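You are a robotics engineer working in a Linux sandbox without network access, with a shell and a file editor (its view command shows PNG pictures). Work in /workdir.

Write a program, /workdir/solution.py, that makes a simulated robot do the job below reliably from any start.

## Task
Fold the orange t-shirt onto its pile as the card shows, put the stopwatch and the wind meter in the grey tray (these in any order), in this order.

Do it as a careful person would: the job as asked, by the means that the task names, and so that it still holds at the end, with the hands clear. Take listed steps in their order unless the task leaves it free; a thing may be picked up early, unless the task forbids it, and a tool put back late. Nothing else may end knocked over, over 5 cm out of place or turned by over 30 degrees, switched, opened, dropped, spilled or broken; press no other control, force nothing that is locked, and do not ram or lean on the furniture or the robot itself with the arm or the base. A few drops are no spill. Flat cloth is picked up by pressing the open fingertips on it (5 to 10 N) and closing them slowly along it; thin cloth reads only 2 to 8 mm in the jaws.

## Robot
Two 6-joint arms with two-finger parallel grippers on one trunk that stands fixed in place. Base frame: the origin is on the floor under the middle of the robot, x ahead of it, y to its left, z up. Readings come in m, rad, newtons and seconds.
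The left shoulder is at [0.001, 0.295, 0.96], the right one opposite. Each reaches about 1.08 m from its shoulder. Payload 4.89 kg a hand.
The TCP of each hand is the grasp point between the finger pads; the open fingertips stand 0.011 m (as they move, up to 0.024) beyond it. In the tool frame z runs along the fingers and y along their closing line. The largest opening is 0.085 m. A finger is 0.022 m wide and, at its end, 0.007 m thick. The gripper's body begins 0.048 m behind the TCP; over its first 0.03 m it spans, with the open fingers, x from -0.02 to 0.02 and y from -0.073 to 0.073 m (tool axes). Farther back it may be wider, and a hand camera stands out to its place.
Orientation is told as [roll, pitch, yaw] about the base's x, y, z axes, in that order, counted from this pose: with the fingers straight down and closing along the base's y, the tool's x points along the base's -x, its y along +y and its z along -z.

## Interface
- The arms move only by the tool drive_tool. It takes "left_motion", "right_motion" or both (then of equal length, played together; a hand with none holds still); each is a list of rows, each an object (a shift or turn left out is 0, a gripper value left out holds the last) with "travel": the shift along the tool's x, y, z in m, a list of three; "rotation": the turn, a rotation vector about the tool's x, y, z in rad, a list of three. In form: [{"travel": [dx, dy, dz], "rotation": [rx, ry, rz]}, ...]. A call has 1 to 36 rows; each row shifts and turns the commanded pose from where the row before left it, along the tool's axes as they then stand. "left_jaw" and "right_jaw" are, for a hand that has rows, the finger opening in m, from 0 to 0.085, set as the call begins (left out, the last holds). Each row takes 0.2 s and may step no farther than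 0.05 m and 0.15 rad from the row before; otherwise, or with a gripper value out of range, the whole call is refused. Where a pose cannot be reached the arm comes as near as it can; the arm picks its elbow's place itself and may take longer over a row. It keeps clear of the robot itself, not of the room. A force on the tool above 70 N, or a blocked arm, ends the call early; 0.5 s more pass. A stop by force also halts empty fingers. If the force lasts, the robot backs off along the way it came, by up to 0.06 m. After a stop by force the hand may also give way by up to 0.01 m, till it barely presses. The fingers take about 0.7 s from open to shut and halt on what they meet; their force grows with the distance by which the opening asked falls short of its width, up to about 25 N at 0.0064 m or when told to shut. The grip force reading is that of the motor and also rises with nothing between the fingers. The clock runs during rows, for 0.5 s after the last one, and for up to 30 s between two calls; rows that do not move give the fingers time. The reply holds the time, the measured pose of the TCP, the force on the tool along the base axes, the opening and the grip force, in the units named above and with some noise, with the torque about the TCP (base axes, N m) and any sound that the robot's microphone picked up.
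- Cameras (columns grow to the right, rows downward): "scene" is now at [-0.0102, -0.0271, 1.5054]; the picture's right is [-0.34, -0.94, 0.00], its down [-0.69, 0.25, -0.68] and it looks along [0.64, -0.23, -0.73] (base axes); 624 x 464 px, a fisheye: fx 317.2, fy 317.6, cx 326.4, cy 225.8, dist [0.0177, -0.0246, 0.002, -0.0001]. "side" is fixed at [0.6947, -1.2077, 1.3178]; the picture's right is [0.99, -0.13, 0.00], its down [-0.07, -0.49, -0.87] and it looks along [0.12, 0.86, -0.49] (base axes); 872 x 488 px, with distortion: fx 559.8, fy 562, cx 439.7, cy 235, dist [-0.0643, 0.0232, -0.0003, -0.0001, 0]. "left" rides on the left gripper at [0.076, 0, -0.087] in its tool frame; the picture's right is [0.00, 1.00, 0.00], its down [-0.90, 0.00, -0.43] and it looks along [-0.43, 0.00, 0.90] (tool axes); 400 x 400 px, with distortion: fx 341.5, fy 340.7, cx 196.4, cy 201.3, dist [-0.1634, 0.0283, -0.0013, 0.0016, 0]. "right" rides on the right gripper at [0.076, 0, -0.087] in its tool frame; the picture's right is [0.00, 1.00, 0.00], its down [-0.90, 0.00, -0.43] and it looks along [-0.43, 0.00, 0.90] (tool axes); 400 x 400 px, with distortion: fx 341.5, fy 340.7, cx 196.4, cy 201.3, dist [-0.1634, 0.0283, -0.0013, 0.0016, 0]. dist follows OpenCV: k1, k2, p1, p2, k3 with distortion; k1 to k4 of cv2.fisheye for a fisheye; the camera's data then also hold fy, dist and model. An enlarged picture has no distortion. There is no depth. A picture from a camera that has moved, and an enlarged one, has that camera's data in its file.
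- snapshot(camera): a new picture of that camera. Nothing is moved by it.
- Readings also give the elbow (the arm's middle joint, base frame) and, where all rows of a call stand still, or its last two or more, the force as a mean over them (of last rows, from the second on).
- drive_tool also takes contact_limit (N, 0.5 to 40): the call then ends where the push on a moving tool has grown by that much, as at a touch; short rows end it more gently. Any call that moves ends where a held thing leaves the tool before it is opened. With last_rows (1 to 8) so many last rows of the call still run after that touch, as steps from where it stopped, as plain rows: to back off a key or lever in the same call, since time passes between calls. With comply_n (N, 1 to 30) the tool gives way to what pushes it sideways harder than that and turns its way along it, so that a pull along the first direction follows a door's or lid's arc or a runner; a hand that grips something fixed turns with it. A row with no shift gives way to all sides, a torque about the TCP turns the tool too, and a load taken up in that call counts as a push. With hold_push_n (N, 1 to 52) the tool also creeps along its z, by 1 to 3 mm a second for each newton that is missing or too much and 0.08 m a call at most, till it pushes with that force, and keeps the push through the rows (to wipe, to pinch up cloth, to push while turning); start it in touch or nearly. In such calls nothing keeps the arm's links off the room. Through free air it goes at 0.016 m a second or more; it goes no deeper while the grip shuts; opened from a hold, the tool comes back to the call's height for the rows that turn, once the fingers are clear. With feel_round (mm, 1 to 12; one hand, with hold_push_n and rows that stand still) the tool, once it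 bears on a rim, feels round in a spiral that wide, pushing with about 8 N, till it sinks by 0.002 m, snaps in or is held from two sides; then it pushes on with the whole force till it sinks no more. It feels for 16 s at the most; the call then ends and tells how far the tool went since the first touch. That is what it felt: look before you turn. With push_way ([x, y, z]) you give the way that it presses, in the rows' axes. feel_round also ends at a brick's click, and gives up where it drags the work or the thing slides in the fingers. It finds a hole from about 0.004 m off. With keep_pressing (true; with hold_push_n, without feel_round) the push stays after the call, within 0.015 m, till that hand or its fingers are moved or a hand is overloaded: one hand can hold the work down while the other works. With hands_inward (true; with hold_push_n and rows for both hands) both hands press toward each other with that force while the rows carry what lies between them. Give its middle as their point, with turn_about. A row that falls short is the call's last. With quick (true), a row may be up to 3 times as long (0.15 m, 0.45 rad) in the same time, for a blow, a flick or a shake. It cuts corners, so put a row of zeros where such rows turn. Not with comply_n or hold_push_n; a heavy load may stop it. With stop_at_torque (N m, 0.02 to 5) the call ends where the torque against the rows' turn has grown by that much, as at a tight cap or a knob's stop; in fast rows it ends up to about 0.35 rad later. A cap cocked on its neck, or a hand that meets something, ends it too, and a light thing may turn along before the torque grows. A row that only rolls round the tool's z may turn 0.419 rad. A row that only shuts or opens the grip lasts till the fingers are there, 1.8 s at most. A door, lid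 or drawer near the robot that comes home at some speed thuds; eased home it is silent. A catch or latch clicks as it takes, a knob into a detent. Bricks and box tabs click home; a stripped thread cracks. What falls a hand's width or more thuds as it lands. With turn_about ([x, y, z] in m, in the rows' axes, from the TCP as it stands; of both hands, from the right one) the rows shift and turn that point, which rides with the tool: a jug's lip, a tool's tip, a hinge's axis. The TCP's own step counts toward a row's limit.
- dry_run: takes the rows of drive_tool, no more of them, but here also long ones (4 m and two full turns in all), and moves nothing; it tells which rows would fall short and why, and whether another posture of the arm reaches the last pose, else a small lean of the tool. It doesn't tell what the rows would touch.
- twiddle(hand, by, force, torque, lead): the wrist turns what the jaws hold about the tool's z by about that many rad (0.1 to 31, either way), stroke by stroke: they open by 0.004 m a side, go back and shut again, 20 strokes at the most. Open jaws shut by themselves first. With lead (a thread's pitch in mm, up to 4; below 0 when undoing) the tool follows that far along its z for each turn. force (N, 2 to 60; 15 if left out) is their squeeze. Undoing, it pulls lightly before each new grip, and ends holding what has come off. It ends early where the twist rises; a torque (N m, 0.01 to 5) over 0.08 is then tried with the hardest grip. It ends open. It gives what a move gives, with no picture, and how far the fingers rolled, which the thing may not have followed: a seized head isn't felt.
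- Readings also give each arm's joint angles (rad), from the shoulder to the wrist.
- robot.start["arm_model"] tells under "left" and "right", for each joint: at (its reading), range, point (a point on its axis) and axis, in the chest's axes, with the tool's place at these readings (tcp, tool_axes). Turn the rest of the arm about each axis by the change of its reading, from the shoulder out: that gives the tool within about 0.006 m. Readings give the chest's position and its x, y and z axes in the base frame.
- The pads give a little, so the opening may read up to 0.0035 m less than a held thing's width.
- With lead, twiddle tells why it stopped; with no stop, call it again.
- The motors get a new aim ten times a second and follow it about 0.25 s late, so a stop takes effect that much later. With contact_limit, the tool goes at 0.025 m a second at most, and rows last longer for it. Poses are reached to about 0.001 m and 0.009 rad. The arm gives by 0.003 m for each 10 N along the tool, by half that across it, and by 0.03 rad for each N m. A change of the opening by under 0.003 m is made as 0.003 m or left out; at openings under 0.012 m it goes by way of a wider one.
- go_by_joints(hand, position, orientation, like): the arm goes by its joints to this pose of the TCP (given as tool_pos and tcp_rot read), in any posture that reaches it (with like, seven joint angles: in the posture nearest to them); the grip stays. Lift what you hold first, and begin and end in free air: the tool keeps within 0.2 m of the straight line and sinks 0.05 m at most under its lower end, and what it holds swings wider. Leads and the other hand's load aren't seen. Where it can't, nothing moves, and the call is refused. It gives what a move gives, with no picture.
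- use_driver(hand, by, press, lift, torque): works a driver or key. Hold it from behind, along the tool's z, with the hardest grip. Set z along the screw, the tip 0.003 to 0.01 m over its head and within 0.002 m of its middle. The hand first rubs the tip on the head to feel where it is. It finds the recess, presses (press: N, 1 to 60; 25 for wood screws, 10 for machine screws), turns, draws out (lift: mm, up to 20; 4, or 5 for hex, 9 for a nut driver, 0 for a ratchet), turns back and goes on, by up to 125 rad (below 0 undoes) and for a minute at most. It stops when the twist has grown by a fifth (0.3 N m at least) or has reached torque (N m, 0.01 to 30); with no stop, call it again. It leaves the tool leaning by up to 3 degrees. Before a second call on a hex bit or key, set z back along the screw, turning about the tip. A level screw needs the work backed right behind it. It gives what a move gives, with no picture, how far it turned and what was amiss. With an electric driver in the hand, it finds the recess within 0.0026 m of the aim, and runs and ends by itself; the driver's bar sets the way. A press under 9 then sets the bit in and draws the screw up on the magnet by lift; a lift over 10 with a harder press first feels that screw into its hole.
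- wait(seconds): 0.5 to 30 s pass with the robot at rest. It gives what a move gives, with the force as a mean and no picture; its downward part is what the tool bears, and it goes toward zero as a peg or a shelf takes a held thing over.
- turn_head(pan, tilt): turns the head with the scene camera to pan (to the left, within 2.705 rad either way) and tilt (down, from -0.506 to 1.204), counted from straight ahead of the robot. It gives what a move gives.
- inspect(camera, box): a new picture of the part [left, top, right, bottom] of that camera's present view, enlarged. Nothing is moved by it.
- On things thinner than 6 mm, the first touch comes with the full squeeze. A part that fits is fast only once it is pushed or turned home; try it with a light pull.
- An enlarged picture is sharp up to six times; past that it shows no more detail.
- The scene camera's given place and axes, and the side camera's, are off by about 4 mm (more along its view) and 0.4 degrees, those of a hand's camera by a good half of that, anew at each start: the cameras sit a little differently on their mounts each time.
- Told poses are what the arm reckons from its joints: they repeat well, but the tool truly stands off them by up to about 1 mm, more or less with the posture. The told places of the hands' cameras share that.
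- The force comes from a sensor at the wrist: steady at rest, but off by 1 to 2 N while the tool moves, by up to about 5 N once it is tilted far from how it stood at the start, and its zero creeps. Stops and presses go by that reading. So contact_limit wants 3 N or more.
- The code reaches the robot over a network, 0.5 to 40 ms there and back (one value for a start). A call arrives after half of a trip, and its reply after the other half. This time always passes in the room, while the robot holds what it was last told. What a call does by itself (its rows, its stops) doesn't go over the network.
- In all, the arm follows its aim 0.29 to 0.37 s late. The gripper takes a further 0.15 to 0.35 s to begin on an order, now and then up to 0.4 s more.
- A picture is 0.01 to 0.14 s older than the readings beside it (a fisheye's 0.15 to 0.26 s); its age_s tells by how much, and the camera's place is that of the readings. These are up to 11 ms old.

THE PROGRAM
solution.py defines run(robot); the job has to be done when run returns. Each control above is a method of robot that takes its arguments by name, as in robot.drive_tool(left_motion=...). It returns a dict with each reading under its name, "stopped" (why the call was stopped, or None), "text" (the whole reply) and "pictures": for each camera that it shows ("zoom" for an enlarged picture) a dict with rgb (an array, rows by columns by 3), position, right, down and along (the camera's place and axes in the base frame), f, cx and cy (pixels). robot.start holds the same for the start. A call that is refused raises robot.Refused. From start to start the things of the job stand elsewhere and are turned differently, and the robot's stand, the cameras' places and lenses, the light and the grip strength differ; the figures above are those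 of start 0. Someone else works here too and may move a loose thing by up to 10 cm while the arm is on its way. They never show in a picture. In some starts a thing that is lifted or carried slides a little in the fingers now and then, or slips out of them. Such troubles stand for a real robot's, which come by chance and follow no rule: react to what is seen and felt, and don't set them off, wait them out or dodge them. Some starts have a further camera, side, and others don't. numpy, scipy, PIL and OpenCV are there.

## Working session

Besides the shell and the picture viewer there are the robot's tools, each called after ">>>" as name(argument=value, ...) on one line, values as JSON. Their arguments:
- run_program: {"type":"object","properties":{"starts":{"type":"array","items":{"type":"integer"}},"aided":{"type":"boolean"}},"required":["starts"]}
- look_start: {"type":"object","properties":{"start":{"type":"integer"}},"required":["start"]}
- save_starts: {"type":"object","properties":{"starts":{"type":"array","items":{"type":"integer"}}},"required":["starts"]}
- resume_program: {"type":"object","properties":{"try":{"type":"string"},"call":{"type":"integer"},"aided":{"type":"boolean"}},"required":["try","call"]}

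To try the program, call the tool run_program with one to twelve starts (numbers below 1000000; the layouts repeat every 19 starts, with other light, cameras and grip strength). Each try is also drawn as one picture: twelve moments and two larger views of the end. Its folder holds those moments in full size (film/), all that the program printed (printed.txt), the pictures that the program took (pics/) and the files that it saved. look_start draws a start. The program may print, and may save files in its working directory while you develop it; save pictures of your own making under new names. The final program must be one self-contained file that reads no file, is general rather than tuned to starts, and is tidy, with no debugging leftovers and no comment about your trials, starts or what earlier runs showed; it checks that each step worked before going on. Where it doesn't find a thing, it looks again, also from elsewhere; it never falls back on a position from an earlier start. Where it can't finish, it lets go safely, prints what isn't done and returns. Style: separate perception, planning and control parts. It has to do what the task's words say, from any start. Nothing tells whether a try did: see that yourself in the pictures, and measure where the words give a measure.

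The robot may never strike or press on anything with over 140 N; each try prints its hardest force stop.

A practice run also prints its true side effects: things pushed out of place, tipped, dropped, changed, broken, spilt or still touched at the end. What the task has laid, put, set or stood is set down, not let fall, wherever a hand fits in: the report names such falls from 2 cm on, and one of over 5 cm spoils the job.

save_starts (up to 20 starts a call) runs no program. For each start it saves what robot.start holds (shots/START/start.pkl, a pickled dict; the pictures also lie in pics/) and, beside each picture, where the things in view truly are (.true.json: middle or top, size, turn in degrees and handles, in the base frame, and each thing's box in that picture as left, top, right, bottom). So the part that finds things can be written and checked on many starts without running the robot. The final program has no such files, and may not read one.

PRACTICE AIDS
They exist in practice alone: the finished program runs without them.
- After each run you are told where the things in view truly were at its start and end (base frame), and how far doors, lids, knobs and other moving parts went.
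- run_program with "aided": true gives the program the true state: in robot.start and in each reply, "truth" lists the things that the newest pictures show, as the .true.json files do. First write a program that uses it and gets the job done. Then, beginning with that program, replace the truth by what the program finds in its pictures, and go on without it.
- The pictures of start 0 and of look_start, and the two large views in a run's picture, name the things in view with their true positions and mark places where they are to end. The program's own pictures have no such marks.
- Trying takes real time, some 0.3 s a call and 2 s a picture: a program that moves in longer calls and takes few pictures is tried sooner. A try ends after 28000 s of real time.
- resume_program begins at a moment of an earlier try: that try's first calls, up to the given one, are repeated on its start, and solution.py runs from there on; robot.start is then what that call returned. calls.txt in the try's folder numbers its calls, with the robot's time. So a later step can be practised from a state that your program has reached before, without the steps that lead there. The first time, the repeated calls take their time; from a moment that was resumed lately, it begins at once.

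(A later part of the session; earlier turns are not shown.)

```bash
cd /workdir && cat src/c_plan.py
```

```text
# --------------------------------------------------------------------------
# Planning
# --------------------------------------------------------------------------

ARM_GAP = 0.035
PINCH_PITCH = 0.44               # the most that a pinching hand may be tipped
FOLD_WIDTH = 0.194
Z_OVERRUN = 0.025                # how far past the far fold line the hands go when they lay the Z
CROSS_FOLD = -0.015              # the cross fold's place, from the strip's middle toward the collar
TOP_HALF = 0.255                 # from the cross fold to the collar
CROSS_INSET = 0.045              # the cross fold is pinched this far in from the edges, to take the flaps along
HEM_PINCH, TOP_PINCH = -0.223, 0.187      # where a side's fold line is pinched, from the shirt's middle
SIDE_OPENING, CROSS_OPENING = 0.036, 0.06
PILE_OUTLINE = 0.225             # the length of a square pile as fit_box measures it
PILE_CREEP = 0.035               # the share of a pushed pile's way and turn by which the shirt on it goes farther
PILE_RADIUS = 0.26               # the tightest curve along which the pile follows a push
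PILE_SPIN = 0.022                # how far off its middle the pile is pushed to turn by 1 rad in a metre


class Track:
    """The way of one hand's fingertips, with the tilts wanted and how much each matters."""

    def __init__(self, tips, line, lean=0.0, pitch=0.0, firm_lean=0.5, firm_pitch=0.3, steady=(1.5, 1.5)):
        self.tips, self.steady = np.array(tips, float), steady
        count = len(self.tips)
        self.line = np.broadcast_to(line, (count, 3)).copy()
        self.want = np.array([np.broadcast_to(v, count) for v in (lean, pitch)], float)
        self.firm = np.array([np.broadcast_to(v, count) for v in (firm_lean, firm_pitch)], float)


class Plan:
    """Poses for each hand at each key of a motion."""

    def __init__(self, tracks, axes, flips, tilts, cost, slack):
        self.tips = {h: tracks[h].tips for h in tracks}
        self.axes, self.flips, self.tilts, self.cost, self.slack = axes, flips, tilts, cost, slack
        self.easy = slack > -0.002 and cost < 4
        self.first = None

    def poses(self, start, stop=None, opening=0.0):
        return {h: [tip_pose(*key, opening) for key in zip(self.tips[h][start:stop], self.axes[h][start:stop])]
                for h in self.tips}


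def fit_tilts(arms, tracks, flips, floor, pinches, steps, start=1.0):
    """Tilt the hands as little as will keep them in reach, off the table and apart.

    The search begins at the tilts `start`, or at that share of those wanted.
    The first `pinches` keys are pinches. With two of them, the hands are
    taken to come one after the other, so they may overlap at key 0.
    """
    hands = list(tracks)
    want = np.array([tracks[h].want for h in hands])
    firm = np.array([tracks[h].firm for h in hands])
    steady = np.array([tracks[h].steady for h in hands])[..., None]

    def evaluate(x):
        tilts = x.reshape(x.shape[:-1] + want.shape)
        axes, states, slack = {}, {}, []
        for i, h in enumerate(hands):
            lean, pitch = tilts[..., i, 0, :], tilts[..., i, 1, :]
            axes[h] = grip_frame(tracks[h].line, lean, pitch, flips[h])
            state = states[h] = arms[h].solve(tracks[h].tips - TIP * axes[h][..., 2], axes[h])
            slack += [state["reach"] - 0.012, state["room"], lowest(state) - floor,
                      0.1 * (arms[h].roll_limit - np.abs(np.unwrap(state["roll"]))),
                      0.1 * (1.25 - np.abs(state["swing"])),
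                      0.1 * (PINCH_PITCH - np.abs(pitch[..., :pinches]))]
        if len(hands) == 2:
            slack.append((gap(*states.values()) - ARM_GAP)[..., max(pinches - 1, 0):])
        return tilts - want, axes, np.concatenate(slack, -1)

    def residuals(x):
        off, _, slack = evaluate(x)
        shape = x.shape[:-1] + (-1,)
        return np.concatenate([300 * np.minimum(slack, 0), (firm * off).reshape(shape),
                               (steady * np.diff(off)).reshape(shape)], -1)

    def jacobian(x):
        values = residuals(np.vstack([x, x + 1e-4 * np.eye(len(x))]))
        return (values[1:] - values[0]).T / 1e-4

    x = least_squares(residuals, start * want.ravel() if np.isscalar(start) else start, jacobian, max_nfev=steps, ftol=2e-3).x
    _, axes, slack = evaluate(x)
    return Plan(tracks, axes, flips, x, 0.5 * (residuals(x) ** 2).sum(), slack.min())


def best_plan(arms, choices, floor, pinches=2, like=None):
    """The cheapest plan among several sets of tracks, each hand turned either way round; or an easy one `like` another.

    A choice is (tracks, first). With two hands, key 0 is the pinch of the hand
    `first` and key 1 that of the other, for which the first may lean aside.
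    """
    def fit(tracks, first, flips, start):
        plan = fit_tilts(arms, tracks, flips, floor, pinches, 40, start)
        plan.first = first
        return plan

    plans = [fit(tracks, first, like.flips, like.tilts) for tracks, first in choices if like and first == like.first]
    if plans and plans[0].easy:
        return plans[0]
    trials = []
    for tracks, first in choices:
        usable = []
        for h, track in tracks.items():
            alone = [fit_tilts(arms, {h: track}, {h: flip}, floor, pinches, 8) for flip in (1, -1)]
            least = min(plan.cost for plan in alone)
            usable.append([plan.flips[h] for plan in alone if plan.cost < 2 * least + 1])
        for flips in itertools.product(*usable):
            flips = dict(zip(tracks, flips))
            trials.append((fit_tilts(arms, tracks, flips, floor, pinches, 6).cost, tracks, first, flips))
    trials.sort(key=lambda trial: trial[0])
    for start in (1.0, 0.5):
        plans += [fit(*trial[1:], start) for trial in trials[:3]]
        if any(plan.easy for plan in plans):
            break
    return min(plans, key=lambda plan: plan.cost)


def after_pinch(tracks, first):
    """Prefix the tracks with the key at which the hand `first` pinches alone."""
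    out = {}
    for h, track in tracks.items():
        keys = np.r_[0, np.arange(len(track.tips))]
        out[h] = Track(track.tips[keys], track.line[keys], *track.want[:, keys], *track.firm[:, keys])
        out[h].want[0, :2] = 0
        out[h].firm[0, :2] = 20, (0.6 if h == first else 20)
    return out, first


def reach_along(arm, start, way, limit):
    """How far from `start` along the level `way` the hand stays within `limit` of its shoulder."""
    offset = flat(start - arm.base)
    return np.sqrt(max(limit**2 - (offset @ left_of(way)) ** 2, 0)) - offset @ way


def lift_and_lay(hands, start, goal, span, way, lift, lay):
    """Tracks for two hands that hold a fold line: lift it, carry it and lay it down.

    `start` and `goal` stand midway between the hands and point to the second
    one. `lift` has rows of (share of the carry, height); `lay` has rows of
    (place, height, lean, firmness), the place counted toward the goal's side `way`.
    """
    progress, rise = np.array(lift, float).T
    place, height, lean, firm = np.array(lay, float).T
    laid = goal.origin + np.outer(way * place, goal.left) + np.outer(height, UP)
    lifted = start.origin + np.outer(progress, flat(laid[0] - start.origin)) + np.outer(rise, UP)
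    lines = direction(start.angle + np.r_[progress, np.ones(len(lay))] * wrap(goal.angle - start.angle))
    lean, firm = np.r_[0 * rise, -way * lean], np.r_[0.3 + 0 * rise, firm]
    return {h: Track(np.vstack([lifted, laid]) + sign * span / 2 * lines, lines, lean, 0, firm, 0.25)
            for h, sign in zip(hands, (-1, 1))}


def sides_in_tracks(arms, shirt, strip, side, hem_hand):
    """Lift the shirt by one side's fold line and lay it down in a Z, both sides folded to its back.

    `shirt` and `strip` are the shirt's frames before and after; `side` is 1 for
    its left fold line as seen from the hem, -1 for its right.
    """
    top_hand = other(hem_hand)
    low = HEM_PINCH
    high = min(TOP_PINCH + 0.02, reach_along(arms[top_hand], shirt.at(0, side * FOLD_WIDTH / 2), shirt.ahead, 1.012))
    start, goal = (frame.moved((low + high) / 2, side * FOLD_WIDTH / 2) for frame in (shirt, strip))
    lift = [(0, 0), (0, 0.06), (0.03, 0.15), (0.2, 0.26), (0.45, 0.35), (0.7, 0.39)]
    turn = -FOLD_WIDTH - Z_OVERRUN
    lay = [(0.0, 0.39, 0, 0.4), (-0.035, 0.36, 0, 0.4), (-0.13, 0.275, 0, 0.4), (turn, 0.222, 0, 0.4),
           (turn, 0.197, 0, 0.4), (-0.15, 0.147, 0.15, 0.4), (-0.09, 0.087, 0.3, 0.4), (-0.04, 0.04, 0.45, 0.4),
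           (-0.01, 0.014, 0.5, 0.4), (0.025, 0.016, 0.5, 0.4), (0.03, 0.11, 0.3, 0.2)]
    return lift_and_lay((hem_hand, top_hand), start, goal, high - low, side, lift, lay)


def halve_tracks(strip, pile, edges, span, depth):
    """Lift the strip by its cross fold till both halves hang, and lay them on the pile, the hem half underneath.

    `strip` is a frame at the strip's middle; `edges` are the hands for its
    right and left edge. The fold lies `depth` deep in the fingers.
    """
    fold, goal = strip.moved(CROSS_FOLD), Frame(pile.at(-0.113, 0, SIZES[PILE][2]), pile.angle)
    hang = TOP_HALF - depth
    top = SIZES[PILE][2] + hang + 0.04
    keys = [(fold, 0, 0, 0.3), (fold, 0.05, 0, 0.3), (fold.moved(-0.02), 0.2, 0, 0.3)]
    keys += [(fold.moved(-0.02).toward(goal.moved(TOP_HALF), share), top, 0, 0.3) for share in (0, 0.35, 0.7, 1)]
    lay = [(hang, hang, 0.1, 0.3), (0.8 * hang, 0.86 * hang, 0.25, 0.3), (0.5 * hang, 0.58 * hang, 0.5, 0.3),
           (0.06, 0.075, 0.7, 0.4), (0.02, 0.035, 0.9, 0.5), (0.0, 0.016, 1.0, 0.7),
           (-0.035 - depth, 0.024, 1.0, 0.7), (-0.045 - depth, 0.1, 0.7, 0.2)]
    keys += [(goal.moved(ahead + depth), *rest) for ahead, *rest in lay]
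    frames, heights, lean, firm = zip(*keys)
    return {h: Track([f.at(0, sign * span / 2, z) for f, z in zip(frames, heights)], [f.left for f in frames],
                     -np.array(lean), 0, firm, 0.25) for h, sign in zip(edges, (-1, 1))}


def plan_sides_in(arms, shirt, strip, side, hem_hand, like=None):
    tracks = sides_in_tracks(arms, shirt, strip, side, hem_hand)
    return best_plan(arms, [after_pinch(tracks, hem_hand)], shirt.origin[2] + 0.01, like=like)


def plan_halving(arms, strip, width, pile, edges, like=None):
    tracks = halve_tracks(strip, pile, edges, width - 2 * CROSS_INSET, (CROSS_OPENING - SIDE_OPENING) / 2)
    return best_plan(arms, [after_pinch(tracks, first) for first in HANDS], strip.origin[2] + 0.015, like=like)


def strain(arm, points, limit):
    """How awkward points are for an arm: 0 well within its reach, 1 at the inner or at the outer `limit`."""
    far = distance(np.array(points), arm.base)
    return max(0, (far.max() - limit) / 0.07 + 1, (0.42 - far.min()) / 0.07)


def handiest(arms, points):
    """The hand for which the points are least awkward."""
    return min(HANDS, key=lambda h: strain(arms[h], points, 0.7) + 5 * strain(arms[h], points, 1.0))


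def slide_way(start, goal):
    """The frames through which the pile is slid: straight out of its place first, and only then turning."""
    out = start.moved(np.clip(start.local(goal.origin)[0] / 2, -0.09, 0))
    return [start] + [out.toward(goal, share) for share in np.linspace(0, 1, 7)]


Layout = collections.namedtuple("Layout", "strip side hem_hand pile edges sides_in halving", defaults=(None, None))


def layouts(arms, shirt, home, clearance):
    """Places for the strip and for the pile at which both hands can work on them, the easiest first.

    `clearance` tells how much free table there is round points.
    """
    def uncrossed(hands, way):
        """Whether the second hand can stand along `way` from the first without the arms crossing."""
        return way @ unit(arms[hands[1]].base - arms[hands[0]].base) > -0.15

    length, strips, piles = SIZES[SHIRT][0], [], []
    turns = np.radians(np.arange(-90, 91, 7.5))
    starts = {(side, hem): [strain(arms[h], [shirt.at(place, side * FOLD_WIDTH / 2)], 1.03)
                            for h, place in ((hem, HEM_PINCH), (other(hem), TOP_PINCH))] for side in (1, -1) for hem in HANDS}
    for turn, ahead, left in itertools.product(turns, np.arange(0, 0.13, 0.015), np.arange(-0.42, 0.43, 0.035)):
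        strip = shirt.moved(ahead - length / 2, left, turn).moved(length / 2)
        room = clearance(strip.grid(length, FOLD_WIDTH))
        if room.min() < -0.02:
            continue
        for (side, hem), edges in itertools.product(starts, (HANDS, HANDS[::-1])):
            if max(starts[side, hem]) < 1 and uncrossed((hem, other(hem)), strip.ahead) and uncrossed(edges, strip.left):
                across = side * np.array([[FOLD_WIDTH / 2], [-FOLD_WIDTH / 2 - Z_OVERRUN]])
                strains = [strain(arms[h], strip.at(place, across), 1.085)
                           for h, place in ((hem, HEM_PINCH), (other(hem), TOP_PINCH))]
                strains += [strain(arms[h], [strip.at(CROSS_FOLD, y)], 1.0) for h, y in zip(edges, (-0.05, 0.05))]
                if max(strains) < 1:
                    cost = np.square(starts[side, hem] + strains).sum() + np.sqrt(abs(turn)) + 2 * abs(left) + 5 * ahead
                    strips.append((cost + 8 * np.mean(room < 0.015), strip, side, hem, edges))
    for turn, ahead, left in itertools.product(turns[::2], np.arange(0, 0.33, 0.015), np.arange(-0.39, 0.4, 0.03)):
        pile = home.moved(-ahead, left, turn)
        if pile.local(home.origin)[0] < 0:       # it cannot be pushed home backward
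            continue
        for edges in (HANDS, HANDS[::-1]):
            strains = [strain(arms[h], pile.at(np.array([[-0.22], [0.136]]), y), 1.095) for h, y in zip(edges, (-0.05, 0.05))]
            if max(strains) < 1 and uncrossed(edges, pile.left) and clearance(pile.grid(0.17, 0.15)).min() > 0:
                cost = 2 * np.square(strains).sum() + 2 * abs(turn) + 4 * abs(left) + ahead
                piles.append((cost + 10 * np.mean(clearance(pile.grid(*SIZES[PILE][:2])) < 0), pile, edges))
    strips, piles = (sorted(options, key=lambda option: option[0])[:1500] for options in (strips, piles))
    swept = [np.vstack([f.grid(*SIZES[PILE][:2]) for f in slide_way(home, pile)[::2] + [pile]]) for _, pile, _ in piles]
    pairs = [(a[0] + b[0], i, j) for i, a in enumerate(strips) for j, b in enumerate(piles) if a[4] == b[2]]
    for _, i, j in sorted(pairs):
        (_, strip, side, hem, edges), pile = strips[i], piles[j][1]
        if strip.outside(swept[j], length, FOLD_WIDTH).min() > 0.04:
            yield Layout(strip, side, hem, pile, edges)


def choose_layout(arms, shirt, home, clearance):
    """The easiest layout for which both folds can be planned in full."""
    sides, halves = {}, {}
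    for layout in layouts(arms, shirt, home, clearance):
        first, second = layout[:3], layout[3:5]
        if first not in sides and second not in halves:
            sides[first] = plan_sides_in(arms, shirt, *first)
        if second not in halves and sides[first].easy:
            halves[second] = plan_halving(arms, layout.strip, FOLD_WIDTH, *second)
            if halves[second].easy:
                return layout._replace(sides_in=sides[first], halving=halves[second])
        if len(sides) + len(halves) > 40:
            break
    raise Trouble("there is no place where both hands can fold the shirt")


def half_span(name):
    return np.hypot(*SIZES[name][:2]) / 2


def elbow_room(points, shirt, home, layout):
    """How far points lie outside the room that the folding takes."""
    lanes = [shirt.toward(layout.strip, share).outside(points, SIZES[SHIRT][0], FOLD_WIDTH) - 0.05
             for share in np.linspace(0, 1, 5)]
    lanes += [frame.outside(points, *SIZES[PILE][:2]) - 0.18 for frame in slide_way(home, layout.pile)]
    return np.min(lanes, 0)


def free_spot(view, free, passable, start, size, arms):
    """The nearest place in easy reach of one of the arms, with `size` of free table round it and a straight way to it."""
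    easy = np.any([np.abs(distance(view.points, arm.base) - 0.65) < 0.21 for arm in arms], 0)
    spots = view.points[(view.space(free) > size) & easy]
    spots = spots[np.argsort(distance(spots, start.origin))]
    lines = start.origin + (spots - start.origin)[:, None] * np.linspace(0, 1, 30)[:, None]
    way = view.space(passable)
    clear = way[view.cells(lines)].min(-1) > min(size, way[view.cells(start.origin)]) - 0.02
    if clear.any():
        return Frame([*spots[clear][0][:2], start.origin[2]], start.angle)


def pushed(wall, offset, length):
    """Shift (ahead, left) and turn of the pile in its own frame when it is pushed by `length`.

    The push goes at the angle `wall` from its ahead, and `offset` to the left of its middle.
    """
    turn = -length * offset / PILE_SPIN
    chord = length * np.sinc(turn / 2 / np.pi)
    return chord * np.cos(wall + turn / 2), chord * np.sin(wall + turn / 2), turn


def lining_up_pushes(pile, home, clearance):
    """The best push against each wall, the most worthwhile first: its wall, its offset and the pile's way.

    They bring the pile square and in line behind its home, and never nearer to what it might hit.
    """
    offsets, lengths = np.linspace(-1, 1, 53) * PILE_SPIN / PILE_RADIUS, np.arange(0, 0.4, 0.002)
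    body = Frame([0, 0, 0], 0).grid(*SIZES[PILE][:2], 5)
    found = []
    for wall in (0, np.pi / 2, -np.pi / 2):
        margin = 0.04 if wall else 0.07          # a push from behind leaves room for the fingers at the sides
        ahead, left, turn = (a[..., None] for a in pushed(wall, offsets[:, None], lengths))
        middle, way = pile.at(ahead, left), direction(pile.angle + turn)
        room = clearance(middle[..., None, :] + body[:, :1] * way + body[:, 1:2] * left_of(way))
        crowded = np.maximum(margin - room, 0).sum(-1)
        barred = np.maximum.accumulate(crowded > np.minimum.accumulate(crowded, -1) + 0.02, -1)
        x, y = np.moveaxis(home.local(middle), -1, 0)
        twist = wrap(pile.angle + turn[..., 0] - home.angle)
        x, y = x + PILE_RADIUS * (1 - np.cos(twist)), y - PILE_RADIUS * np.sin(twist)      # once it has been turned square
        misses = 0.3 * np.maximum(np.abs(twist), 0.03) + np.abs(y) + np.maximum(4 * (x + 0.04), -2 * (x + 0.09)).clip(0)
        i, j = np.unravel_index((misses + 10 * barred + 0.01 * lengths).argmin(), misses.shape)
        steps = [pile.moved(*pushed(wall, offsets[i], length)) for length in np.linspace(0, lengths[j], 8)]
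        gain = misses[0, 0] - misses[i, j]
        if gain > 0.015:
            found.append((0.7 * lengths[j] - gain, wall, offsets[i], steps))
    return [push[1:] for push in sorted(found, key=lambda push: push[0])]


def plan_push(arms, hand, wall, offset, way):
    """The narrow sides of the open fingers come down behind a wall of the pile and push it along its way."""
    frames = [f.moved(turn=wall) for f in way]
    back, aside, low = -(SIZES[PILE][wall != 0] + FINGER_WIDTH) / 2, np.clip(offset, -0.045, 0.045), 0.0055
    tips = [frames[0].at(back - 0.025, aside, height) for height in (0.03, low)] + [f.at(back, aside, low) for f in frames]
    tips += [frames[-1].at(back - 0.02, aside, low + 0.005), frames[-1].at(back - 0.025, aside, 0.1)]
    track = Track(tips, [f.ahead for f in frames[:1] * 2 + frames + frames[-1:] * 2], 0, 0.22, 30, 3)
    return fit_tilts(arms, {hand: track}, {hand: 1}, way[0].origin[2] + 0.008, 0, 40)


def next_push(arms, hand, pile, home, clearance):
    """The plan of the next push toward home, and where it leaves the pile; None if no push would help.

    A push from behind may slant and turn a little; till that will do, the pile is lined up.
    """
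    (ahead, left), turn = pile.local(home.origin), wrap(home.angle - pile.angle)
    slant = 0.17 * max(ahead, 0)
    if abs(left) > slant + 0.018 or abs(turn) > (0.15 if ahead > 0.03 else 0.25):
        for wall, offset, way in lining_up_pushes(pile, home, clearance):
            plan = plan_push(arms, hand, wall, offset, way)
            landing = Frame(plan.tips[hand][0], pile.angle + wall).grid(0.03, 0.11)
            if plan.slack > -0.004 and clearance(landing).min() > 0:
                return plan, way[-1]
    if ahead > 0.012 and abs(turn) < 0.4:
        bend = np.clip(turn / ahead, -2.5, 2.5)
        goal = pile.moved(ahead, np.clip(left, -slant, slant), bend * ahead)
        return plan_push(arms, hand, 0, -bend * PILE_SPIN, [pile.toward(goal, share) for share in np.linspace(0, 1, 5)]), goal


def plan_pressing(arms, hand, way):
    """The open fingertips stand level on the pile's top at each frame of the way."""
    tips = [f.at(0, 0, SIZES[PILE][2]) for f in way]
    choices = [({hand: Track(tips, direction([f.angle + turn for f in way]), 0, 0, 30, 0.4)}, hand) for turn in (0, np.pi / 2)]
    return best_plan(arms, choices, way[0].origin[2] + 0.01, len(way))


def grips(name, start, goal, pile):
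    """Ways to hold a thing, each a frame between the fingers at the start and one at the goal.

    The tray is held by a wall away from the pile, the wind meter across its
    body and the stopwatch across its case, beside the buttons.
    """
    if name == TRAY:
        ends = start, goal.facing(start.angle, np.pi / 2)
        pairs = [[f.moved(turn=k * np.pi / 2).moved(0, (SIZES[TRAY][0] - TRAY_WALL) / 2) for f in ends] for k in range(4)]
        return sorted(pairs, key=lambda pair: -min(pile.outside(f.origin, *SIZES[PILE][:2]) for f in pair))[:3]
    starts = [start.moved(turn=turn) for turn in ((0,) if name == WIND_METER else (0, 0.3, -0.3))]
    return [(grip, goal.facing(grip.angle, np.pi)) for grip in starts]


def plan_carry(arms, hand, name, start, goal, pile):
    """A level way to the goal, round the near side of the pile, with the handiest grip and a steady tilt."""
    choices = []
    for first, last in grips(name, start, goal, pile):
        way = [first.toward(last, share) for share in np.linspace(0, 1, 3 + int(distance(first.origin, last.origin) / 0.05))]
        tips = np.array([f.origin for f in way])
        for _ in range(0 if name == TRAY else 30):
            tips[1:-1] -= 0.01 * (pile.outside(tips[1:-1], *SIZES[PILE][:2]) < 0.085)[:, None] * pile.ahead
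        choices.append(({hand: Track(tips, [f.ahead for f in way], 0, 0, 1.0, 0.4, (30, 30))}, hand))
    return best_plan(arms, choices, start.origin[2], 0)


def carry_heights(points, things):
    """How high a small thing is carried at each point: just off the table, and just over the things it passes."""
    heights = [(frame.outside(points, *SIZES[name][:2]) < 0.15) * (SIZES[name][2] + 0.011) for name, frame in things.items()]
    return np.max(heights, 0, initial=0.014)


def in_tray(tray, name, frame):
    """Whether the thing named lies within the tray's walls."""
    length, width = SIZES[name][:2] if name == WIND_METER else 0.7 * np.array(SIZES[name][:2])
    return np.abs(tray.local(frame.grid(length, width, 2))).max() < SIZES[TRAY][0] / 2 - TRAY_WALL + 0.003


def stowed_beside(tray, wind_meter, stopwatch):
    """Whether the stopwatch lies in the tray, and not on the wind meter."""
    return in_tray(tray, STOPWATCH, stopwatch) and wind_meter.outside(stopwatch.origin, *SIZES[WIND_METER][:2]) > 0.018


def wind_meter_place(tray, stopwatch):
    """The wind meter lies along the wall farthest from the stopwatch, with just room for a finger."""
    return tray.facing(heading(stopwatch.origin - tray.origin) + np.pi / 2, np.pi / 2).moved(0, 0.029)


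def stopwatch_place(tray, wind_meter):
    """The roomiest place beside the wind meter, and the room that the stopwatch leaves there."""
    spots = tray.grid(0.08, 0.08, 41)
    room = np.minimum(SIZES[TRAY][0] / 2 - TRAY_WALL - np.abs(tray.local(spots)).max(-1),
                      wind_meter.outside(spots, *SIZES[WIND_METER][:2]))
    best = np.argmax(room - 0.2 * distance(spots, tray.origin))
    return Frame(spots[best], wind_meter.angle + np.pi / 2), room[best] - SIZES[STOPWATCH][0] / 2


def subdivide(start, keys, step, turn):
    """Equally long lists of poses, one for each hand, with small steps between them."""
    poses, now = {h: [] for h in keys}, dict(start)
    for targets in zip(*keys.values()):
        goal = dict(zip(keys, targets))
        spin = {h: Rotation.from_matrix(now[h][1].T @ goal[h][1]).as_rotvec() for h in keys}
        size = max(max(np.linalg.norm(goal[h][0] - now[h][0]) / step, np.linalg.norm(spin[h]) / turn) for h in keys)
        count = max(1, int(np.ceil(size)))
        for h in keys:
            for share in np.arange(1, count + 1) / count:
                poses[h].append((now[h][0] + share * (goal[h][0] - now[h][0]),
                                 now[h][1] @ Rotation.from_rotvec(share * spin[h]).as_matrix()))
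        now = goal
    return poses


def rest_pose(arm):
    """A pose high up and out to the side, clear of the work and of the head's view."""
    outward = direction(1.2 * np.sign(arm.base[1]))
    return arm.base + 0.42 * outward + 0.2 * UP, grip_frame(outward)


def drawn_back(pose, level):
    """The pose drawn back along the fingers till it is no lower than about `level`."""
    return shifted(pose, pose[1][:, 2] * max(level - pose[0][2], 0) / min(pose[1][2, 2], -0.7))


def swung_out(arm, pose):
    """The pose turned about the shoulder, away from the other arm."""
    turn = Rotation.from_rotvec(0.35 * np.sign(arm.base[1]) * UP).as_matrix()
    return arm.base + turn @ (pose[0] - arm.base), turn @ pose[1]


def glide(arm, start, goal, level):
    """Poses from start to goal: straight, but round the shoulder, above `level`, the wrist turning the way it can."""
    def split(axes):
        axis = np.cross(-UP, axes[:, 2])
        swing = axis / max(np.linalg.norm(axis), 1e-9) * np.arccos(np.clip(-axes[2, 2], -1, 1))
        return swing, heading(-Rotation.from_rotvec(-swing).apply(axes[:, 0]))

    share = np.linspace(0, 1, 11)[:, None]
    ends = np.array([start[0], drawn_back(goal, level)[0]])
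    (near, far), (first, last) = distance(ends, arm.base), heading(ends - arm.base)
    sweep, along = np.clip(abs(last - first), 1e-3, 3), share[:, 0]
    out = np.sin(sweep) / (np.sin((1 - along) * sweep) / near + np.sin(along * sweep) / far)
    out, angle = np.maximum(out, min(near, far, 0.45)), first + along * (last - first)
    height = np.interp(along, [0, 1], np.maximum(ends[:, 2], level))
    (swing0, twist0), (swing1, twist1) = split(start[1]), split(goal[1])
    swings = Rotation.from_rotvec(swing0 + share * (swing1 - swing0))
    options = []
    for extra in (0, -2 * np.pi, 2 * np.pi):
        twists = Rotation.from_rotvec((twist0 + share * (wrap(twist1 - twist0) + extra)) * UP)
        axes = (swings * twists).as_matrix() @ TOOL_DOWN
        points = flat(arm.base) + out[:, None] * direction(angle) + np.outer(height, UP)
        for _ in range(3):
            state = arm.solve(points, axes)
            points -= np.maximum(0.008 - state["reach"], 0)[:, None] * direction(angle)
            points += np.maximum(-state["room"], 0)[:, None] * (direction(angle) + UP)
        options.append((np.abs(np.unwrap(state["roll"])).max(), points, axes))
    _, points, axes = min(options, key=lambda option: option[0])
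    return list(zip(points, axes)) + [goal]


def free_ways(arms, now, goals, rests, level):
    """Ways to `goals` on which the arms keep apart: together, in turn, from outside or by way of their `rests`."""
    def schedule(stages):
        ways, at = {h: [] for h in HANDS}, dict(now)
        for stage in stages:
            moves = {h: glide(arms[h], at[h], pose, level) for h, pose in stage.items()}
            count = len(next(iter(moves.values())))
            for h in HANDS:
                ways[h] += moves.get(h, [at[h]] * count)
            at.update(stage)
        dense = subdivide(now, ways, 0.04, 0.2)
        states = [arms[h].solve(*map(np.array, zip(*dense[h]))) for h in HANDS]
        moving = {h: ways[h] for h in HANDS if any(h in stage for stage in stages)}
        return gap(*states).min(), moving

    orders = [[goals]]
    if len(goals) == 2:
        orders += [[{h: goals[h]}, {other(h): goals[other(h)]}] for h in HANDS]
        orders += [[{h: rests[h]}, {other(h): goals[other(h)]}, {h: goals[h]}] for h in HANDS]
    outside = {h: swung_out(arms[h], drawn_back(goals[h], level)) for h in goals}
    orders += [[outside, goals], [{h: rests[h] for h in goals}, outside, goals]]
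    clear = min(ARM_GAP - 0.006, gap(*(arms[h].solve(*now[h]) for h in HANDS)) - 0.003)
    best = (0.018, None)
    for order in orders:
        least, ways = schedule(order)
        if least >= clear:
            return ways
        best = max(best, (least, ways), key=lambda option: option[0])
    return best[1]


def view_pose(arm, state, centre, height, along=None):
    """A pose from which the hand's camera sees `centre` from `height` above, clear of the fingers.

    With `along`, the picture's rows run that way. It is given after a measure of how awkward it is.
    """
    out = heading(centre - arm.base)
    if along is None:
        yaws = out + np.radians(np.arange(-90, 91, 15))
    else:
        yaws = heading(along) + np.radians([-100, -90, -80, 80, 90, 100])
    yaw, lean, pitch = (a.ravel() for a in np.meshgrid(yaws, *[np.radians(np.arange(-45, 46, 5))] * 2))
    axes = grip_frame(direction(yaw), lean, pitch)
    sight = axes @ unit([-0.28, 0, 0.96])
    points = centre + sight * height / sight[:, 2:] - axes @ CAMERA_PLACE
    solved = arm.solve(points, axes)
    cost = (np.arccos(-sight[:, 2]) + 0.04 * np.abs(solved["roll"] - state["roll"])
            + 50 * np.maximum(0.02 - np.minimum(solved["reach"], solved["room"]), 0)
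            + 10 * np.maximum(np.abs(solved["roll"]) - arm.roll_limit, 0))
    best = np.argmin(cost)
    return cost[best], (points[best], axes[best])
```

```bash
cd /workdir && cat src/a_geom.py src/b_see.py
```

```text
import collections
import copy
import itertools
import re

import cv2
import numpy as np
from scipy.optimize import least_squares
from scipy.spatial.transform import Rotation

HANDS = ("left", "right")
UP = np.array([0.0, 0.0, 1.0])
TOOL_DOWN = np.diag([-1.0, 1.0, -1.0])
TIP = 0.024                      # shut fingertips beyond the TCP
FINGER_WIDTH = 0.022
FINGER_THICKNESS = 0.007
WIDE_OPEN = 0.085
CAMERA_PLACE = np.array([0.076, 0.0, -0.087])

SHIRT, PILE, TRAY, STOPWATCH, WIND_METER = "t-shirt", "pile", "tray", "stopwatch", "wind meter"
SIZES = {SHIRT: (0.49, 0.365, 0.003), PILE: (0.244, 0.215, 0.041), TRAY: (0.14, 0.14, 0.025),
         STOPWATCH: (0.055, 0.055, 0.018), WIND_METER: (0.10, 0.04, 0.019)}     # length, width, height
SLEEVES = (0.18, 0.55)           # the band from one sleeve's end to the other's
TRAY_WALL, TRAY_FLOOR = 0.005, 0.004


class Trouble(Exception):
    """A step did not work and trying again did not help."""


# --------------------------------------------------------------------------
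# Geometry and the arms' model
# --------------------------------------------------------------------------

def other(hand):
    return HANDS[hand == "left"]


def dot(a, b):
    return (a * b).sum(-1)


def unit(a):
    a = np.asarray(a, float)
    return a / np.linalg.norm(a, axis=-1, keepdims=True)


def flat(a):
    return np.asarray(a, float) * [1, 1, 0]


def distance(a, b):
    """The level distance between points."""
    return np.linalg.norm(flat(a - b), axis=-1)


def left_of(a):
    return a[..., [1, 0, 2]] * [-1, 1, 0]


def heading(a):
    return np.arctan2(a[..., 1], a[..., 0])


def direction(angle):
    angle = np.asarray(angle, float)
    return np.stack([np.cos(angle), np.sin(angle), 0 * angle], -1)


def wrap(angle):
    return (angle + np.pi) % (2 * np.pi) - np.pi


class Frame:
    """A level frame on the table: a point and a direction ahead."""

    def __init__(self, origin, angle):
        self.origin, self.angle = np.array(origin, float), float(angle)
        self.ahead = direction(self.angle)
        self.left = left_of(self.ahead)

    def at(self, ahead, left=0.0, up=0.0):
        return self.origin + ahead * self.ahead + left * self.left + up * UP

    def local(self, points):
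        offset = np.asarray(points) - self.origin
        return np.stack([offset @ self.ahead, offset @ self.left], -1)

    def moved(self, ahead=0.0, left=0.0, turn=0.0):
        return Frame(self.at(ahead, left), self.angle + turn)

    def toward(self, goal, share):
        return Frame(self.origin + share * flat(goal.origin - self.origin),
                     self.angle + share * wrap(goal.angle - self.angle))

    def facing(self, angle, step):
        """The frame turned by whole steps so that it points most nearly along `angle`."""
        return self.moved(turn=step * np.round(wrap(angle - self.angle) / step))

    def grid(self, length, width, count=7):
        """Points that cover a rectangle about the origin."""
        steps = np.linspace(-0.5, 0.5, count)
        return self.at(length * steps[:, None, None], width * steps[:, None]).reshape(-1, 3)

    def outside(self, points, length, width):
        """How far points lie outside a rectangle about the origin."""
        return np.linalg.norm(np.maximum(np.abs(self.local(points)) - [length / 2, width / 2], 0), axis=-1)


def footprints(points, things, margin):
    """Whether points lie within `margin` of any of the things, given as frames by their names."""
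    near = np.zeros(np.shape(points)[:-1], bool)
    for name, frame in things.items():
        near |= frame.outside(points, *SIZES[name][:2]) <= margin
        if name == SHIRT:
            near |= frame.moved((SIZES[SHIRT][0] - SLEEVES[0]) / 2).outside(points, *SLEEVES) <= margin
    return near


def grip_frame(line, lean=0.0, pitch=0.0, flip=1):
    """Tool axes for fingers that close across the level `line`.

    `pitch` tips the fingers along the line, `lean` to its left; `flip` turns
    the hand by half a turn about them.
    """
    lean = np.asarray(lean, float)[..., None]
    pitch = np.asarray(pitch, float)[..., None]
    side = left_of(line)
    y = (side * np.cos(lean) + UP * np.sin(lean)) * flip
    z = (side * np.sin(lean) - UP * np.cos(lean)) * np.cos(pitch) + line * np.sin(pitch)
    y = np.broadcast_to(y, z.shape)
    return np.stack([np.cross(y, z), y, z], -1)


def tip_length(opening):
    """How far the fingertips stand beyond the TCP at this opening."""
    return 0.0245 - 0.0135 * (opening / WIDE_OPEN) ** 2.2


def tip_pose(tip, axes, opening=0.0):
    """The pose that puts the point between the fingertips at `tip`."""
    return tip - tip_length(opening) * axes[:, 2], axes


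def standing(point, axes, opening):
    """The pose whose lowest fingertip is level with `point`, the fingers on either side of it."""
    return tip_pose(point + tip_sag(axes, opening) * UP, axes, opening)


def shifted(pose, shift):
    return pose[0] + shift, pose[1]


def tip_sag(axes, opening):
    """How far the lowest fingertip corner lies under the point between the tips."""
    return abs(axes[2, 0]) * FINGER_WIDTH / 2 + abs(axes[2, 1]) * (opening / 2 + FINGER_THICKNESS)


class Arm:
    """Closed-form model of one arm (elbow up), with its links as capsules."""

    RADII = np.array([0.06, 0.062, 0.045, 0.045, 0.045, 0.045, 0.028, 0.022, 0.014])

    def __init__(self, model, chest):
        points, axes = np.array(model["point"]), np.array(model["axis"])
        normal = axes[1]
        self.base = points[0] + chest
        self.sign = -np.sign(axes[0][2])
        self.upper = np.linalg.norm(np.cross(points[3] - points[1], normal))
        self.fore = np.linalg.norm(np.cross(points[4] - points[3], normal))
        self.wrist_offset = (points[5] - points[0]) @ normal
        self.upper_offset = (points[1] - points[0]) @ normal
        self.wrist = abs((points[6] - points[5]) @ axes[5])
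        self.tool = abs((np.array(model["tcp"]) - points[5]) @ axes[6])
        self.roll_limit = min(np.abs(model["range"][6]).min(), np.pi) - 0.12

    def solve(self, p, axes):
        """Spare reach outward and inward, the two last joint angles and the links at the given poses."""
        p = np.broadcast_to(p, axes.shape[:-1])
        x, y, z = axes[..., 0], axes[..., 1], axes[..., 2]
        centre = p - self.tool * z
        out = centre - self.base
        radius = np.hypot(out[..., 0], out[..., 1])
        ahead = direction(heading(out) - np.arcsin(np.clip(self.wrist_offset / radius, -1, 1)))
        side = left_of(ahead)
        link = unit(np.cross(z, side))
        wrist2 = centre - self.wrist * link
        wrist1 = wrist2 - self.wrist_offset * side
        far, high = dot(wrist1 - self.base, ahead), (wrist1 - self.base)[..., 2]
        span = np.hypot(far, high)
        bend = np.arccos(np.clip((span**2 - self.upper**2 - self.fore**2) / (2 * self.upper * self.fore), -1, 1))
        rise = np.arctan2(far, high) - np.arctan2(self.fore * np.sin(bend), self.upper + self.fore * np.cos(bend))
        elbow = self.base + self.upper * (np.sin(rise)[..., None] * ahead + np.cos(rise)[..., None] * UP)
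        shift = self.upper_offset * side
        links = [(self.base + shift, elbow + shift), (elbow + 1.1 * shift, elbow), (elbow, wrist1),
                 (wrist1 - 0.02 * np.sign(self.wrist_offset) * side, wrist2), (wrist2 - 0.02 * link, centre),
                 (centre - 0.02 * z, p - 0.125 * z), (p - 0.075 * z - 0.035 * y, p - 0.075 * z + 0.035 * y),
                 (p - 0.11 * z, p - 0.095 * z + 0.078 * x), (p - 0.07 * z, p)]
        return {"reach": self.upper + self.fore - span,
                "room": span - 0.18,
                "swing": np.arcsin(np.clip(dot(z, side), -1, 1)),
                "roll": np.arctan2(-dot(y, link), -dot(x, link)),
                "links": np.stack([np.stack(ends, -2) for ends in links], -3)}

    def spheres(self, p, axes, opening):
        """Rows of centre and radius that enclose the arm and its fingers."""
        fingers = [[p + axes @ [0, side * (opening / 2 + out), z] for out, z in ((0.016, -0.06), (0.006, tip_length(opening) - 0.005))]
                   for side in (-1, 1)]
        links = np.concatenate([self.solve(p, axes)["links"][:-2], fingers, [[self.base, self.base - 0.17 * UP]]])
        centres = links[:, :1] + (links[:, 1:] - links[:, :1]) * np.linspace(0, 1, 9)[:, None]
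        radii = np.r_[self.RADII[:5] + 0.012, self.RADII[5:7], 0.014, 0.014, 0.075]
        return np.column_stack([centres.reshape(-1, 3), radii.repeat(9)])


def gap(state_a, state_b):
    """The least distance between the two arms."""
    a, b = state_a["links"], state_b["links"]
    along = np.linspace(0, 1, 7)[:, None]
    points = (a[..., :1, :] + (a[..., 1:, :] - a[..., :1, :]) * along)[..., :, None, :, :]
    start = b[..., None, :, :1, :]
    axis = b[..., None, :, 1:, :] - start
    foot = np.clip(dot(points - start, axis) / dot(axis, axis), 0, 1)[..., None]
    apart = np.linalg.norm(points - start - foot * axis, axis=-1).min(-1)
    return (apart - Arm.RADII[:, None] - Arm.RADII).min((-1, -2))


def lowest(state):
    """The height of the arm's lowest part, the fingers apart."""
    return (state["links"][..., :-1, :, 2].min(-1) - Arm.RADII[:-1]).min(-1)


# --------------------------------------------------------------------------
# Perception
# --------------------------------------------------------------------------

def project(picture, points):
    """The pixels at which a picture shows points of the base frame."""
    offset = points - np.asarray(picture["position"])
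    depth = np.maximum(offset @ np.asarray(picture["along"]), 1e-3)
    x, y = offset @ np.asarray(picture["right"]) / depth, offset @ np.asarray(picture["down"]) / depth
    k = picture.get("dist")
    if k is not None and picture.get("model") == "fisheye":
        radius = np.hypot(x, y) + 1e-9
        angle = np.arctan(radius)
        scale = angle * np.polyval([*k[3::-1], 1], angle**2) / radius
        x, y = x * scale, y * scale
    elif k is not None:
        square = np.minimum(x * x + y * y, 1.5)
        scale = 1 + k[0] * square + k[1] * square**2 + k[4] * square**3
        x, y = (x * scale + 2 * k[2] * x * y + k[3] * (square + 2 * x * x),
                y * scale + k[2] * (square + 2 * y * y) + 2 * k[3] * x * y)
    return picture["f"] * x + picture["cx"], picture.get("fy", picture["f"]) * y + picture["cy"]


class TopView:
    """A map of the level plane through `centre`, drawn from pictures; the table's white is 1."""

    def __init__(self, centre, half, cell, pictures):
        steps = np.arange(-half, half, cell)
        x, y = np.meshgrid(centre[0] - steps, centre[1] - steps, indexing="ij")
        self.points, self.cell = np.stack([x, y, np.full_like(x, centre[2])], -1), cell
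        self.centre = np.array(centre, float)
        self.rgb, self.sharpness = np.zeros(self.points.shape, "f4"), np.zeros(x.shape)
        for picture in pictures:
            self.add(picture)

    @property
    def seen(self):
        return self.sharpness > 0

    def add(self, picture):
        """Draw in what a picture shows better than the earlier ones, leaving out what the arms hide."""
        rgb, eye = picture["rgb"].astype("f4"), np.asarray(picture["position"])
        light = rgb.min(-1)
        white = np.maximum(np.median(rgb[light >= np.percentile(light, 80)], axis=0), 170)
        column, row = (a.astype("f4") for a in project(picture, self.points))
        rays = unit(self.points - eye)
        facing = rays @ np.asarray(picture["along"])
        shown = (facing > 0.55) & (column > 2) & (column < rgb.shape[1] - 3) & (row > 2) & (row < rgb.shape[0] - 3)
        for *centre, radius in picture["arms"]:
            shown &= rays @ (centre - eye) < np.sqrt(max(dot(centre - eye, centre - eye) - radius**2, 0))
        sharpness = shown * facing * rays[..., 2] / (self.centre[2] - eye[2])
        better = sharpness > self.sharpness
        self.rgb[better] = cv2.remap(rgb / white, column, row, cv2.INTER_LINEAR)[better]
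        self.sharpness[better] = sharpness[better]

    def without(self, mask):
        """A copy of the map that does not show the cells of `mask`."""
        view = copy.copy(self)
        view.rgb, view.sharpness = self.rgb * ~mask[..., None], self.sharpness * ~mask
        return view

    def space(self, mask):
        """How far each cell lies inside a mask."""
        return cv2.distanceTransform(np.pad(mask, 1).astype("u1"), cv2.DIST_L2, 5)[1:-1, 1:-1] * self.cell

    def depth(self, mask):
        """How far each cell lies inside a mask or, below 0, outside it."""
        return self.space(mask) - self.space(~mask)

    def largest(self, mask):
        return max(self.blobs(mask, 0.0, np.inf), key=np.sum, default=mask)

    def hull(self, mask):
        """The convex hull of a mask's largest patch."""
        corners = cv2.convexHull(cv2.findNonZero(self.largest(mask).astype("u1")))
        return cv2.fillConvexPoly(np.zeros(mask.shape, "u1"), corners, 1) > 0

    def before(self, mask):
        """The cells that lie between the robot and a mask's largest patch, with a margin."""
        ray, far = np.degrees(heading(self.points) + np.pi).astype(int), distance(self.points, 0)
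        patch, first = self.largest(mask), np.full(361, np.inf)
        np.minimum.at(first, ray[patch], far[patch])
        return self.morph(far < first[ray], cv2.MORPH_DILATE, 0.04)

    def cells(self, points):
        """The indices of the cells in which points lie."""
        index = np.round((self.points[0, 0] - points)[..., :2] / self.cell).astype(int)
        return tuple(np.moveaxis(index.clip(0, len(self.points) - 1), -1, 0))

    def morph(self, mask, how, size):
        kernel = cv2.getStructuringElement(cv2.MORPH_ELLIPSE, (round(size / self.cell) | 1,) * 2)
        return cv2.morphologyEx(mask.astype("u1"), how, kernel) > 0

    def blobs(self, mask, least, most):
        """The patches of a mask, holes filled, whose area lies between the bounds; the most central first."""
        patches = []
        for contour in cv2.findContours(mask.astype("u1"), cv2.RETR_EXTERNAL, cv2.CHAIN_APPROX_NONE)[0]:
            if least < cv2.contourArea(contour) * self.cell**2 < most:
                patches.append(cv2.drawContours(np.zeros(mask.shape, "u1"), [contour], 0, 1, -1) > 0)
        return sorted(patches, key=lambda patch: distance(self.middle(patch), self.centre))

    def middle(self, patch):
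        return self.points[patch].mean(0)

    def outline(self, patch):
        """The points of a patch's border, but for those where the view ends."""
        inner, seen = (self.morph(mask, cv2.MORPH_ERODE, size * self.cell) for mask, size in ((patch, 3), (self.seen, 7)))
        return self.points[patch & ~inner & seen]

    def colour(self, name):
        """Where the map has the colour of the thing named."""
        red, green, blue = np.moveaxis(self.rgb, -1, 0)
        if name == STOPWATCH:
            return (green - blue > 0.27 * green + 0.04) & (green - blue > 0.68 * (red - blue)) & (green < 1.15 * red)
        if name == WIND_METER:
            return (green - red > 0.15 * green + 0.03) & (green - blue > 0.1 * green)
        orange = (red - blue > 0.2 * (red + green + blue)) & (red > 0.25) & (green < 0.78 * red)
        return self.morph(orange, cv2.MORPH_OPEN, 3 * self.cell)

    def folded_cloth(self, most):
        """The patches of folded shirts, with the print filled in even where it reaches an edge."""
        return [whole for patch in self.blobs(self.colour(SHIRT), 0.022, most)
                for whole in self.blobs(self.morph(patch, cv2.MORPH_CLOSE, 0.045), 0.033, most)]

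    def small_things(self):
        """Where the stopwatch and the wind meter are, with a margin."""
        mask = self.morph(self.colour(STOPWATCH) | self.colour(WIND_METER), cv2.MORPH_CLOSE, 0.03)
        return self.morph(mask, cv2.MORPH_DILATE, 0.01)

    def bare(self):
        """Where the map shows nothing but the table's white, in light or shade."""
        return (self.rgb.min(-1) > 0.72) & (np.ptp(self.rgb, axis=-1) < 0.16)


def fit_box(outline, angle):
    """The middle of a folded shape that points about along `angle`, with its length and width."""
    def misfit(trial):
        local = Frame(outline[0], trial).local(outline)
        edges = np.percentile(local, [4, 96], axis=0)
        return np.minimum(np.abs(local[:, None] - edges).min((1, 2)), 0.012).mean()

    frame = Frame(outline[0], min(angle + np.radians(np.arange(-25, 25, 0.25)), key=misfit))
    local = frame.local(outline)
    low, high = np.percentile(local, [4, 96], axis=0)
    x, y = (local - (low + high) / 2).T
    sides, ends = np.abs(x) < 0.4 * (high - low)[0], np.abs(y) < 0.4 * (high - low)[1]
    right, left = np.median(local[sides & (y < 0), 1]), np.median(local[sides & (y > 0), 1])
    near, far = np.median(local[ends & (x < 0), 0]), np.percentile(local[ends & (x > 0), 0], 92)
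    return frame.moved((near + far) / 2, (left + right) / 2), far - near, left - right


def find_shirt(view):
    """The middle of the spread shirt, pointing to the collar; it is measured from the hem and the side seams."""
    for patch in view.blobs(view.colour(SHIRT), 0.14, 0.28):
        points, orange = view.points[view.seen][::23], patch[view.seen][::23]
        trials = [Frame(view.middle(patch), angle).moved(-0.024) for angle in np.radians(np.arange(0, 360, 3))]
        frame = max(trials, key=lambda trial: np.mean(footprints(points, {SHIRT: trial}, 0.0) == orange))
        for _ in range(2):
            x, y = frame.local(view.outline(patch)).T
            hem = np.median(x[(x < x.min() + 0.05) & (np.abs(y) < 0.14)])
            body = (x > hem + 0.03) & (x < hem + 0.24)
            sides = [body & (side * y > 0.1) for side in (-1, 1)]
            if min(side.sum() for side in sides) < 20:
                return None
            slope, offset = np.mean([np.polyfit(x[side] - hem, y[side], 1) for side in sides], 0)
            frame = frame.moved(hem, offset, np.arctan(slope))
        return frame.moved(SIZES[SHIRT][0] / 2)


def find_pile(view):
    """The pile's middle, pointing to the collars: away from the print, which lies toward the fold."""
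    for patch in view.folded_cloth(0.09):
        white = view.morph(patch, cv2.MORPH_ERODE, 0.02) & (view.rgb[..., 2] > 0.45)
        outline = view.outline(patch)
        if white.any() and len(outline) * view.cell > 0.55:
            return fit_box(outline, heading(view.middle(patch) - view.middle(white)))[0]


def find_small(view, name):
    """The middle of the wind meter, pointing along it, or of the stopwatch, pointing to its buttons."""
    length, width, _ = SIZES[name]
    mask = view.morph(view.colour(name), cv2.MORPH_CLOSE, 0.024)
    for patch in view.blobs(mask, 0.35 * length * width, 2 * length * width):
        middle, sides, angle = cv2.minAreaRect(view.points[patch][:, :2].astype("f4"))
        if abs(max(sides) - length) > 0.025 or min(sides) > width + 0.025:
            continue
        frame = Frame([*middle, view.centre[2]], np.radians(angle + 90 * (sides[1] > sides[0])))
        if name == STOPWATCH:
            ring = np.abs(distance(view.points, frame.origin) - width / 2 - 0.003) < 0.003
            buttons = ring & view.seen & (view.rgb.max(-1) < 0.33)
            if buttons.any():
                frame = Frame(frame.origin, heading(view.middle(buttons) - frame.origin))
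        return frame


def find_tray(view):
    """The tray's middle, square with its walls: four dark bands between a light floor and the table."""
    nominal = SIZES[TRAY][0] / 2 - 0.006 + 2 * view.cell
    contents = view.small_things()
    light, shown = view.rgb.max(-1), view.seen & ~contents
    steps = np.arange(-int(0.115 / view.cell), int(0.115 / view.cell) + 1) * view.cell
    offsets = -np.stack(np.meshgrid(steps, steps, [0], indexing="ij"), -1)[:, :, 0]

    def mean_over(image, weights):
        return cv2.filter2D(image.astype("f4"), -1, (weights / weights.sum()).astype("f4"))

    def lightness(weights, power=1):
        return (mean_over(light**power * shown, weights) + 0.05 * 0.8**power) / (mean_over(shown, weights) + 0.05)

    middle = distance(offsets, 0) < 0.035
    floor = lightness(middle)
    grey = mean_over((np.ptp(view.rgb, axis=-1) < 0.14) & view.seen | contents, middle) > 0.9
    blemish = np.sqrt(np.maximum(lightness(middle, 2) - floor**2, 0)) + 0.1 * distance(view.points, view.centre)

    def best_at(angle, half, band=3.5 * view.cell):
        contrasts = []
        for wall in angle + np.arange(4) * np.pi / 2:
            out, along = np.moveaxis(Frame([0, 0, 0], wall).local(offsets), -1, 0)
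            outer, inner = (lightness(np.maximum(1 - 2 * np.abs((out - half) / band - side), 0) * (np.abs(along) < 0.055))
                            for side in (0.5, -0.5))
            contrasts.append(np.minimum(outer, floor + 0.1) - inner)
        score = grey * (0.7 * np.min(contrasts, 0) + 0.3 * np.mean(contrasts, 0) - 0.7 * blemish)
        return score.max(), angle, half, tuple(view.points.reshape(-1, 3)[score.argmax()])

    _, angle, _, _ = max(best_at(angle, nominal, 0.005 + 2.5 * view.cell) for angle in np.radians(np.arange(0, 90, 5)))
    _, _, half, _ = max(best_at(angle, half) for half in nominal + np.linspace(-0.003, 0.003, 5))
    score, angle, _, place = max(best_at(angle, half) for angle in angle + np.radians(np.arange(-4, 5)))
    if score > 0.17 - 24 * view.cell:
        return Frame(place, angle)


def find(name, view):
    """The frame of the thing named, or None where the map does not show it."""
    if name in (STOPWATCH, WIND_METER):
        return find_small(view, name)
    return {SHIRT: find_shirt, PILE: find_pile, TRAY: find_tray}[name](view)


def glimpse(name, view):
    """Where the thing named may be, though the map shows it only roughly or in part."""
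    if name == TRAY:
        frame = find_tray(view)
        return frame and frame.origin
    length, width, _ = SIZES[name]
    mask = view.colour(name) if name in (SHIRT, PILE) else view.morph(view.colour(name), cv2.MORPH_CLOSE, 0.024)
    for patch in view.blobs(mask, (0.5 if name == SHIRT else 0.33) * length * width, 1.8 * length * width):
        return view.middle(patch)


def measure_fold(view, angle):
    """The middle, length and width of the folded cloth in view, and how far any of it sticks out at the sides."""
    for patch in view.folded_cloth(0.3):
        outline = view.outline(patch)
        frame, length, width = fit_box(outline, angle)
        return frame, length, width, np.abs(frame.local(outline)[:, 1]).max() - width / 2
    raise Trouble("the shirt is not where it was laid")


def place_in_hand(view, name, grip):
    """How far along the grip's line the middle of the thing in the fingers lies, from its end under the camera."""
    along, across = grip.local(view.points[view.morph(view.colour(name), cv2.MORPH_OPEN, 0.003)]).T
    offsets = along[np.abs(across) < 0.013] - SIZES[name][0] / 2
    offsets = offsets[np.abs(offsets) < 0.03]
    return offsets.max() if len(offsets) else 0.0


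def tray_has_gone(view, tray):
    """Whether a partial view lacks a wall of the tray: a dark band with a lighter one outside it."""
    shown = view.seen & ~view.small_things()
    for wall in np.arange(4) * np.pi / 2:
        out, along = np.moveaxis(tray.moved(turn=wall).moved(SIZES[TRAY][0] / 2).local(view.points), -1, 0)
        outer, inner = (view.rgb[shown & (np.abs(along) < 0.06) & (np.abs(out - place) < 0.006)].max(-1)
                        for place in (0.008, -0.009))
        if min(len(outer), len(inner)) * view.cell**2 > 2e-4 and np.percentile(outer, 75) < np.percentile(inner, 25) + 0.2:
            return True
    return False
```

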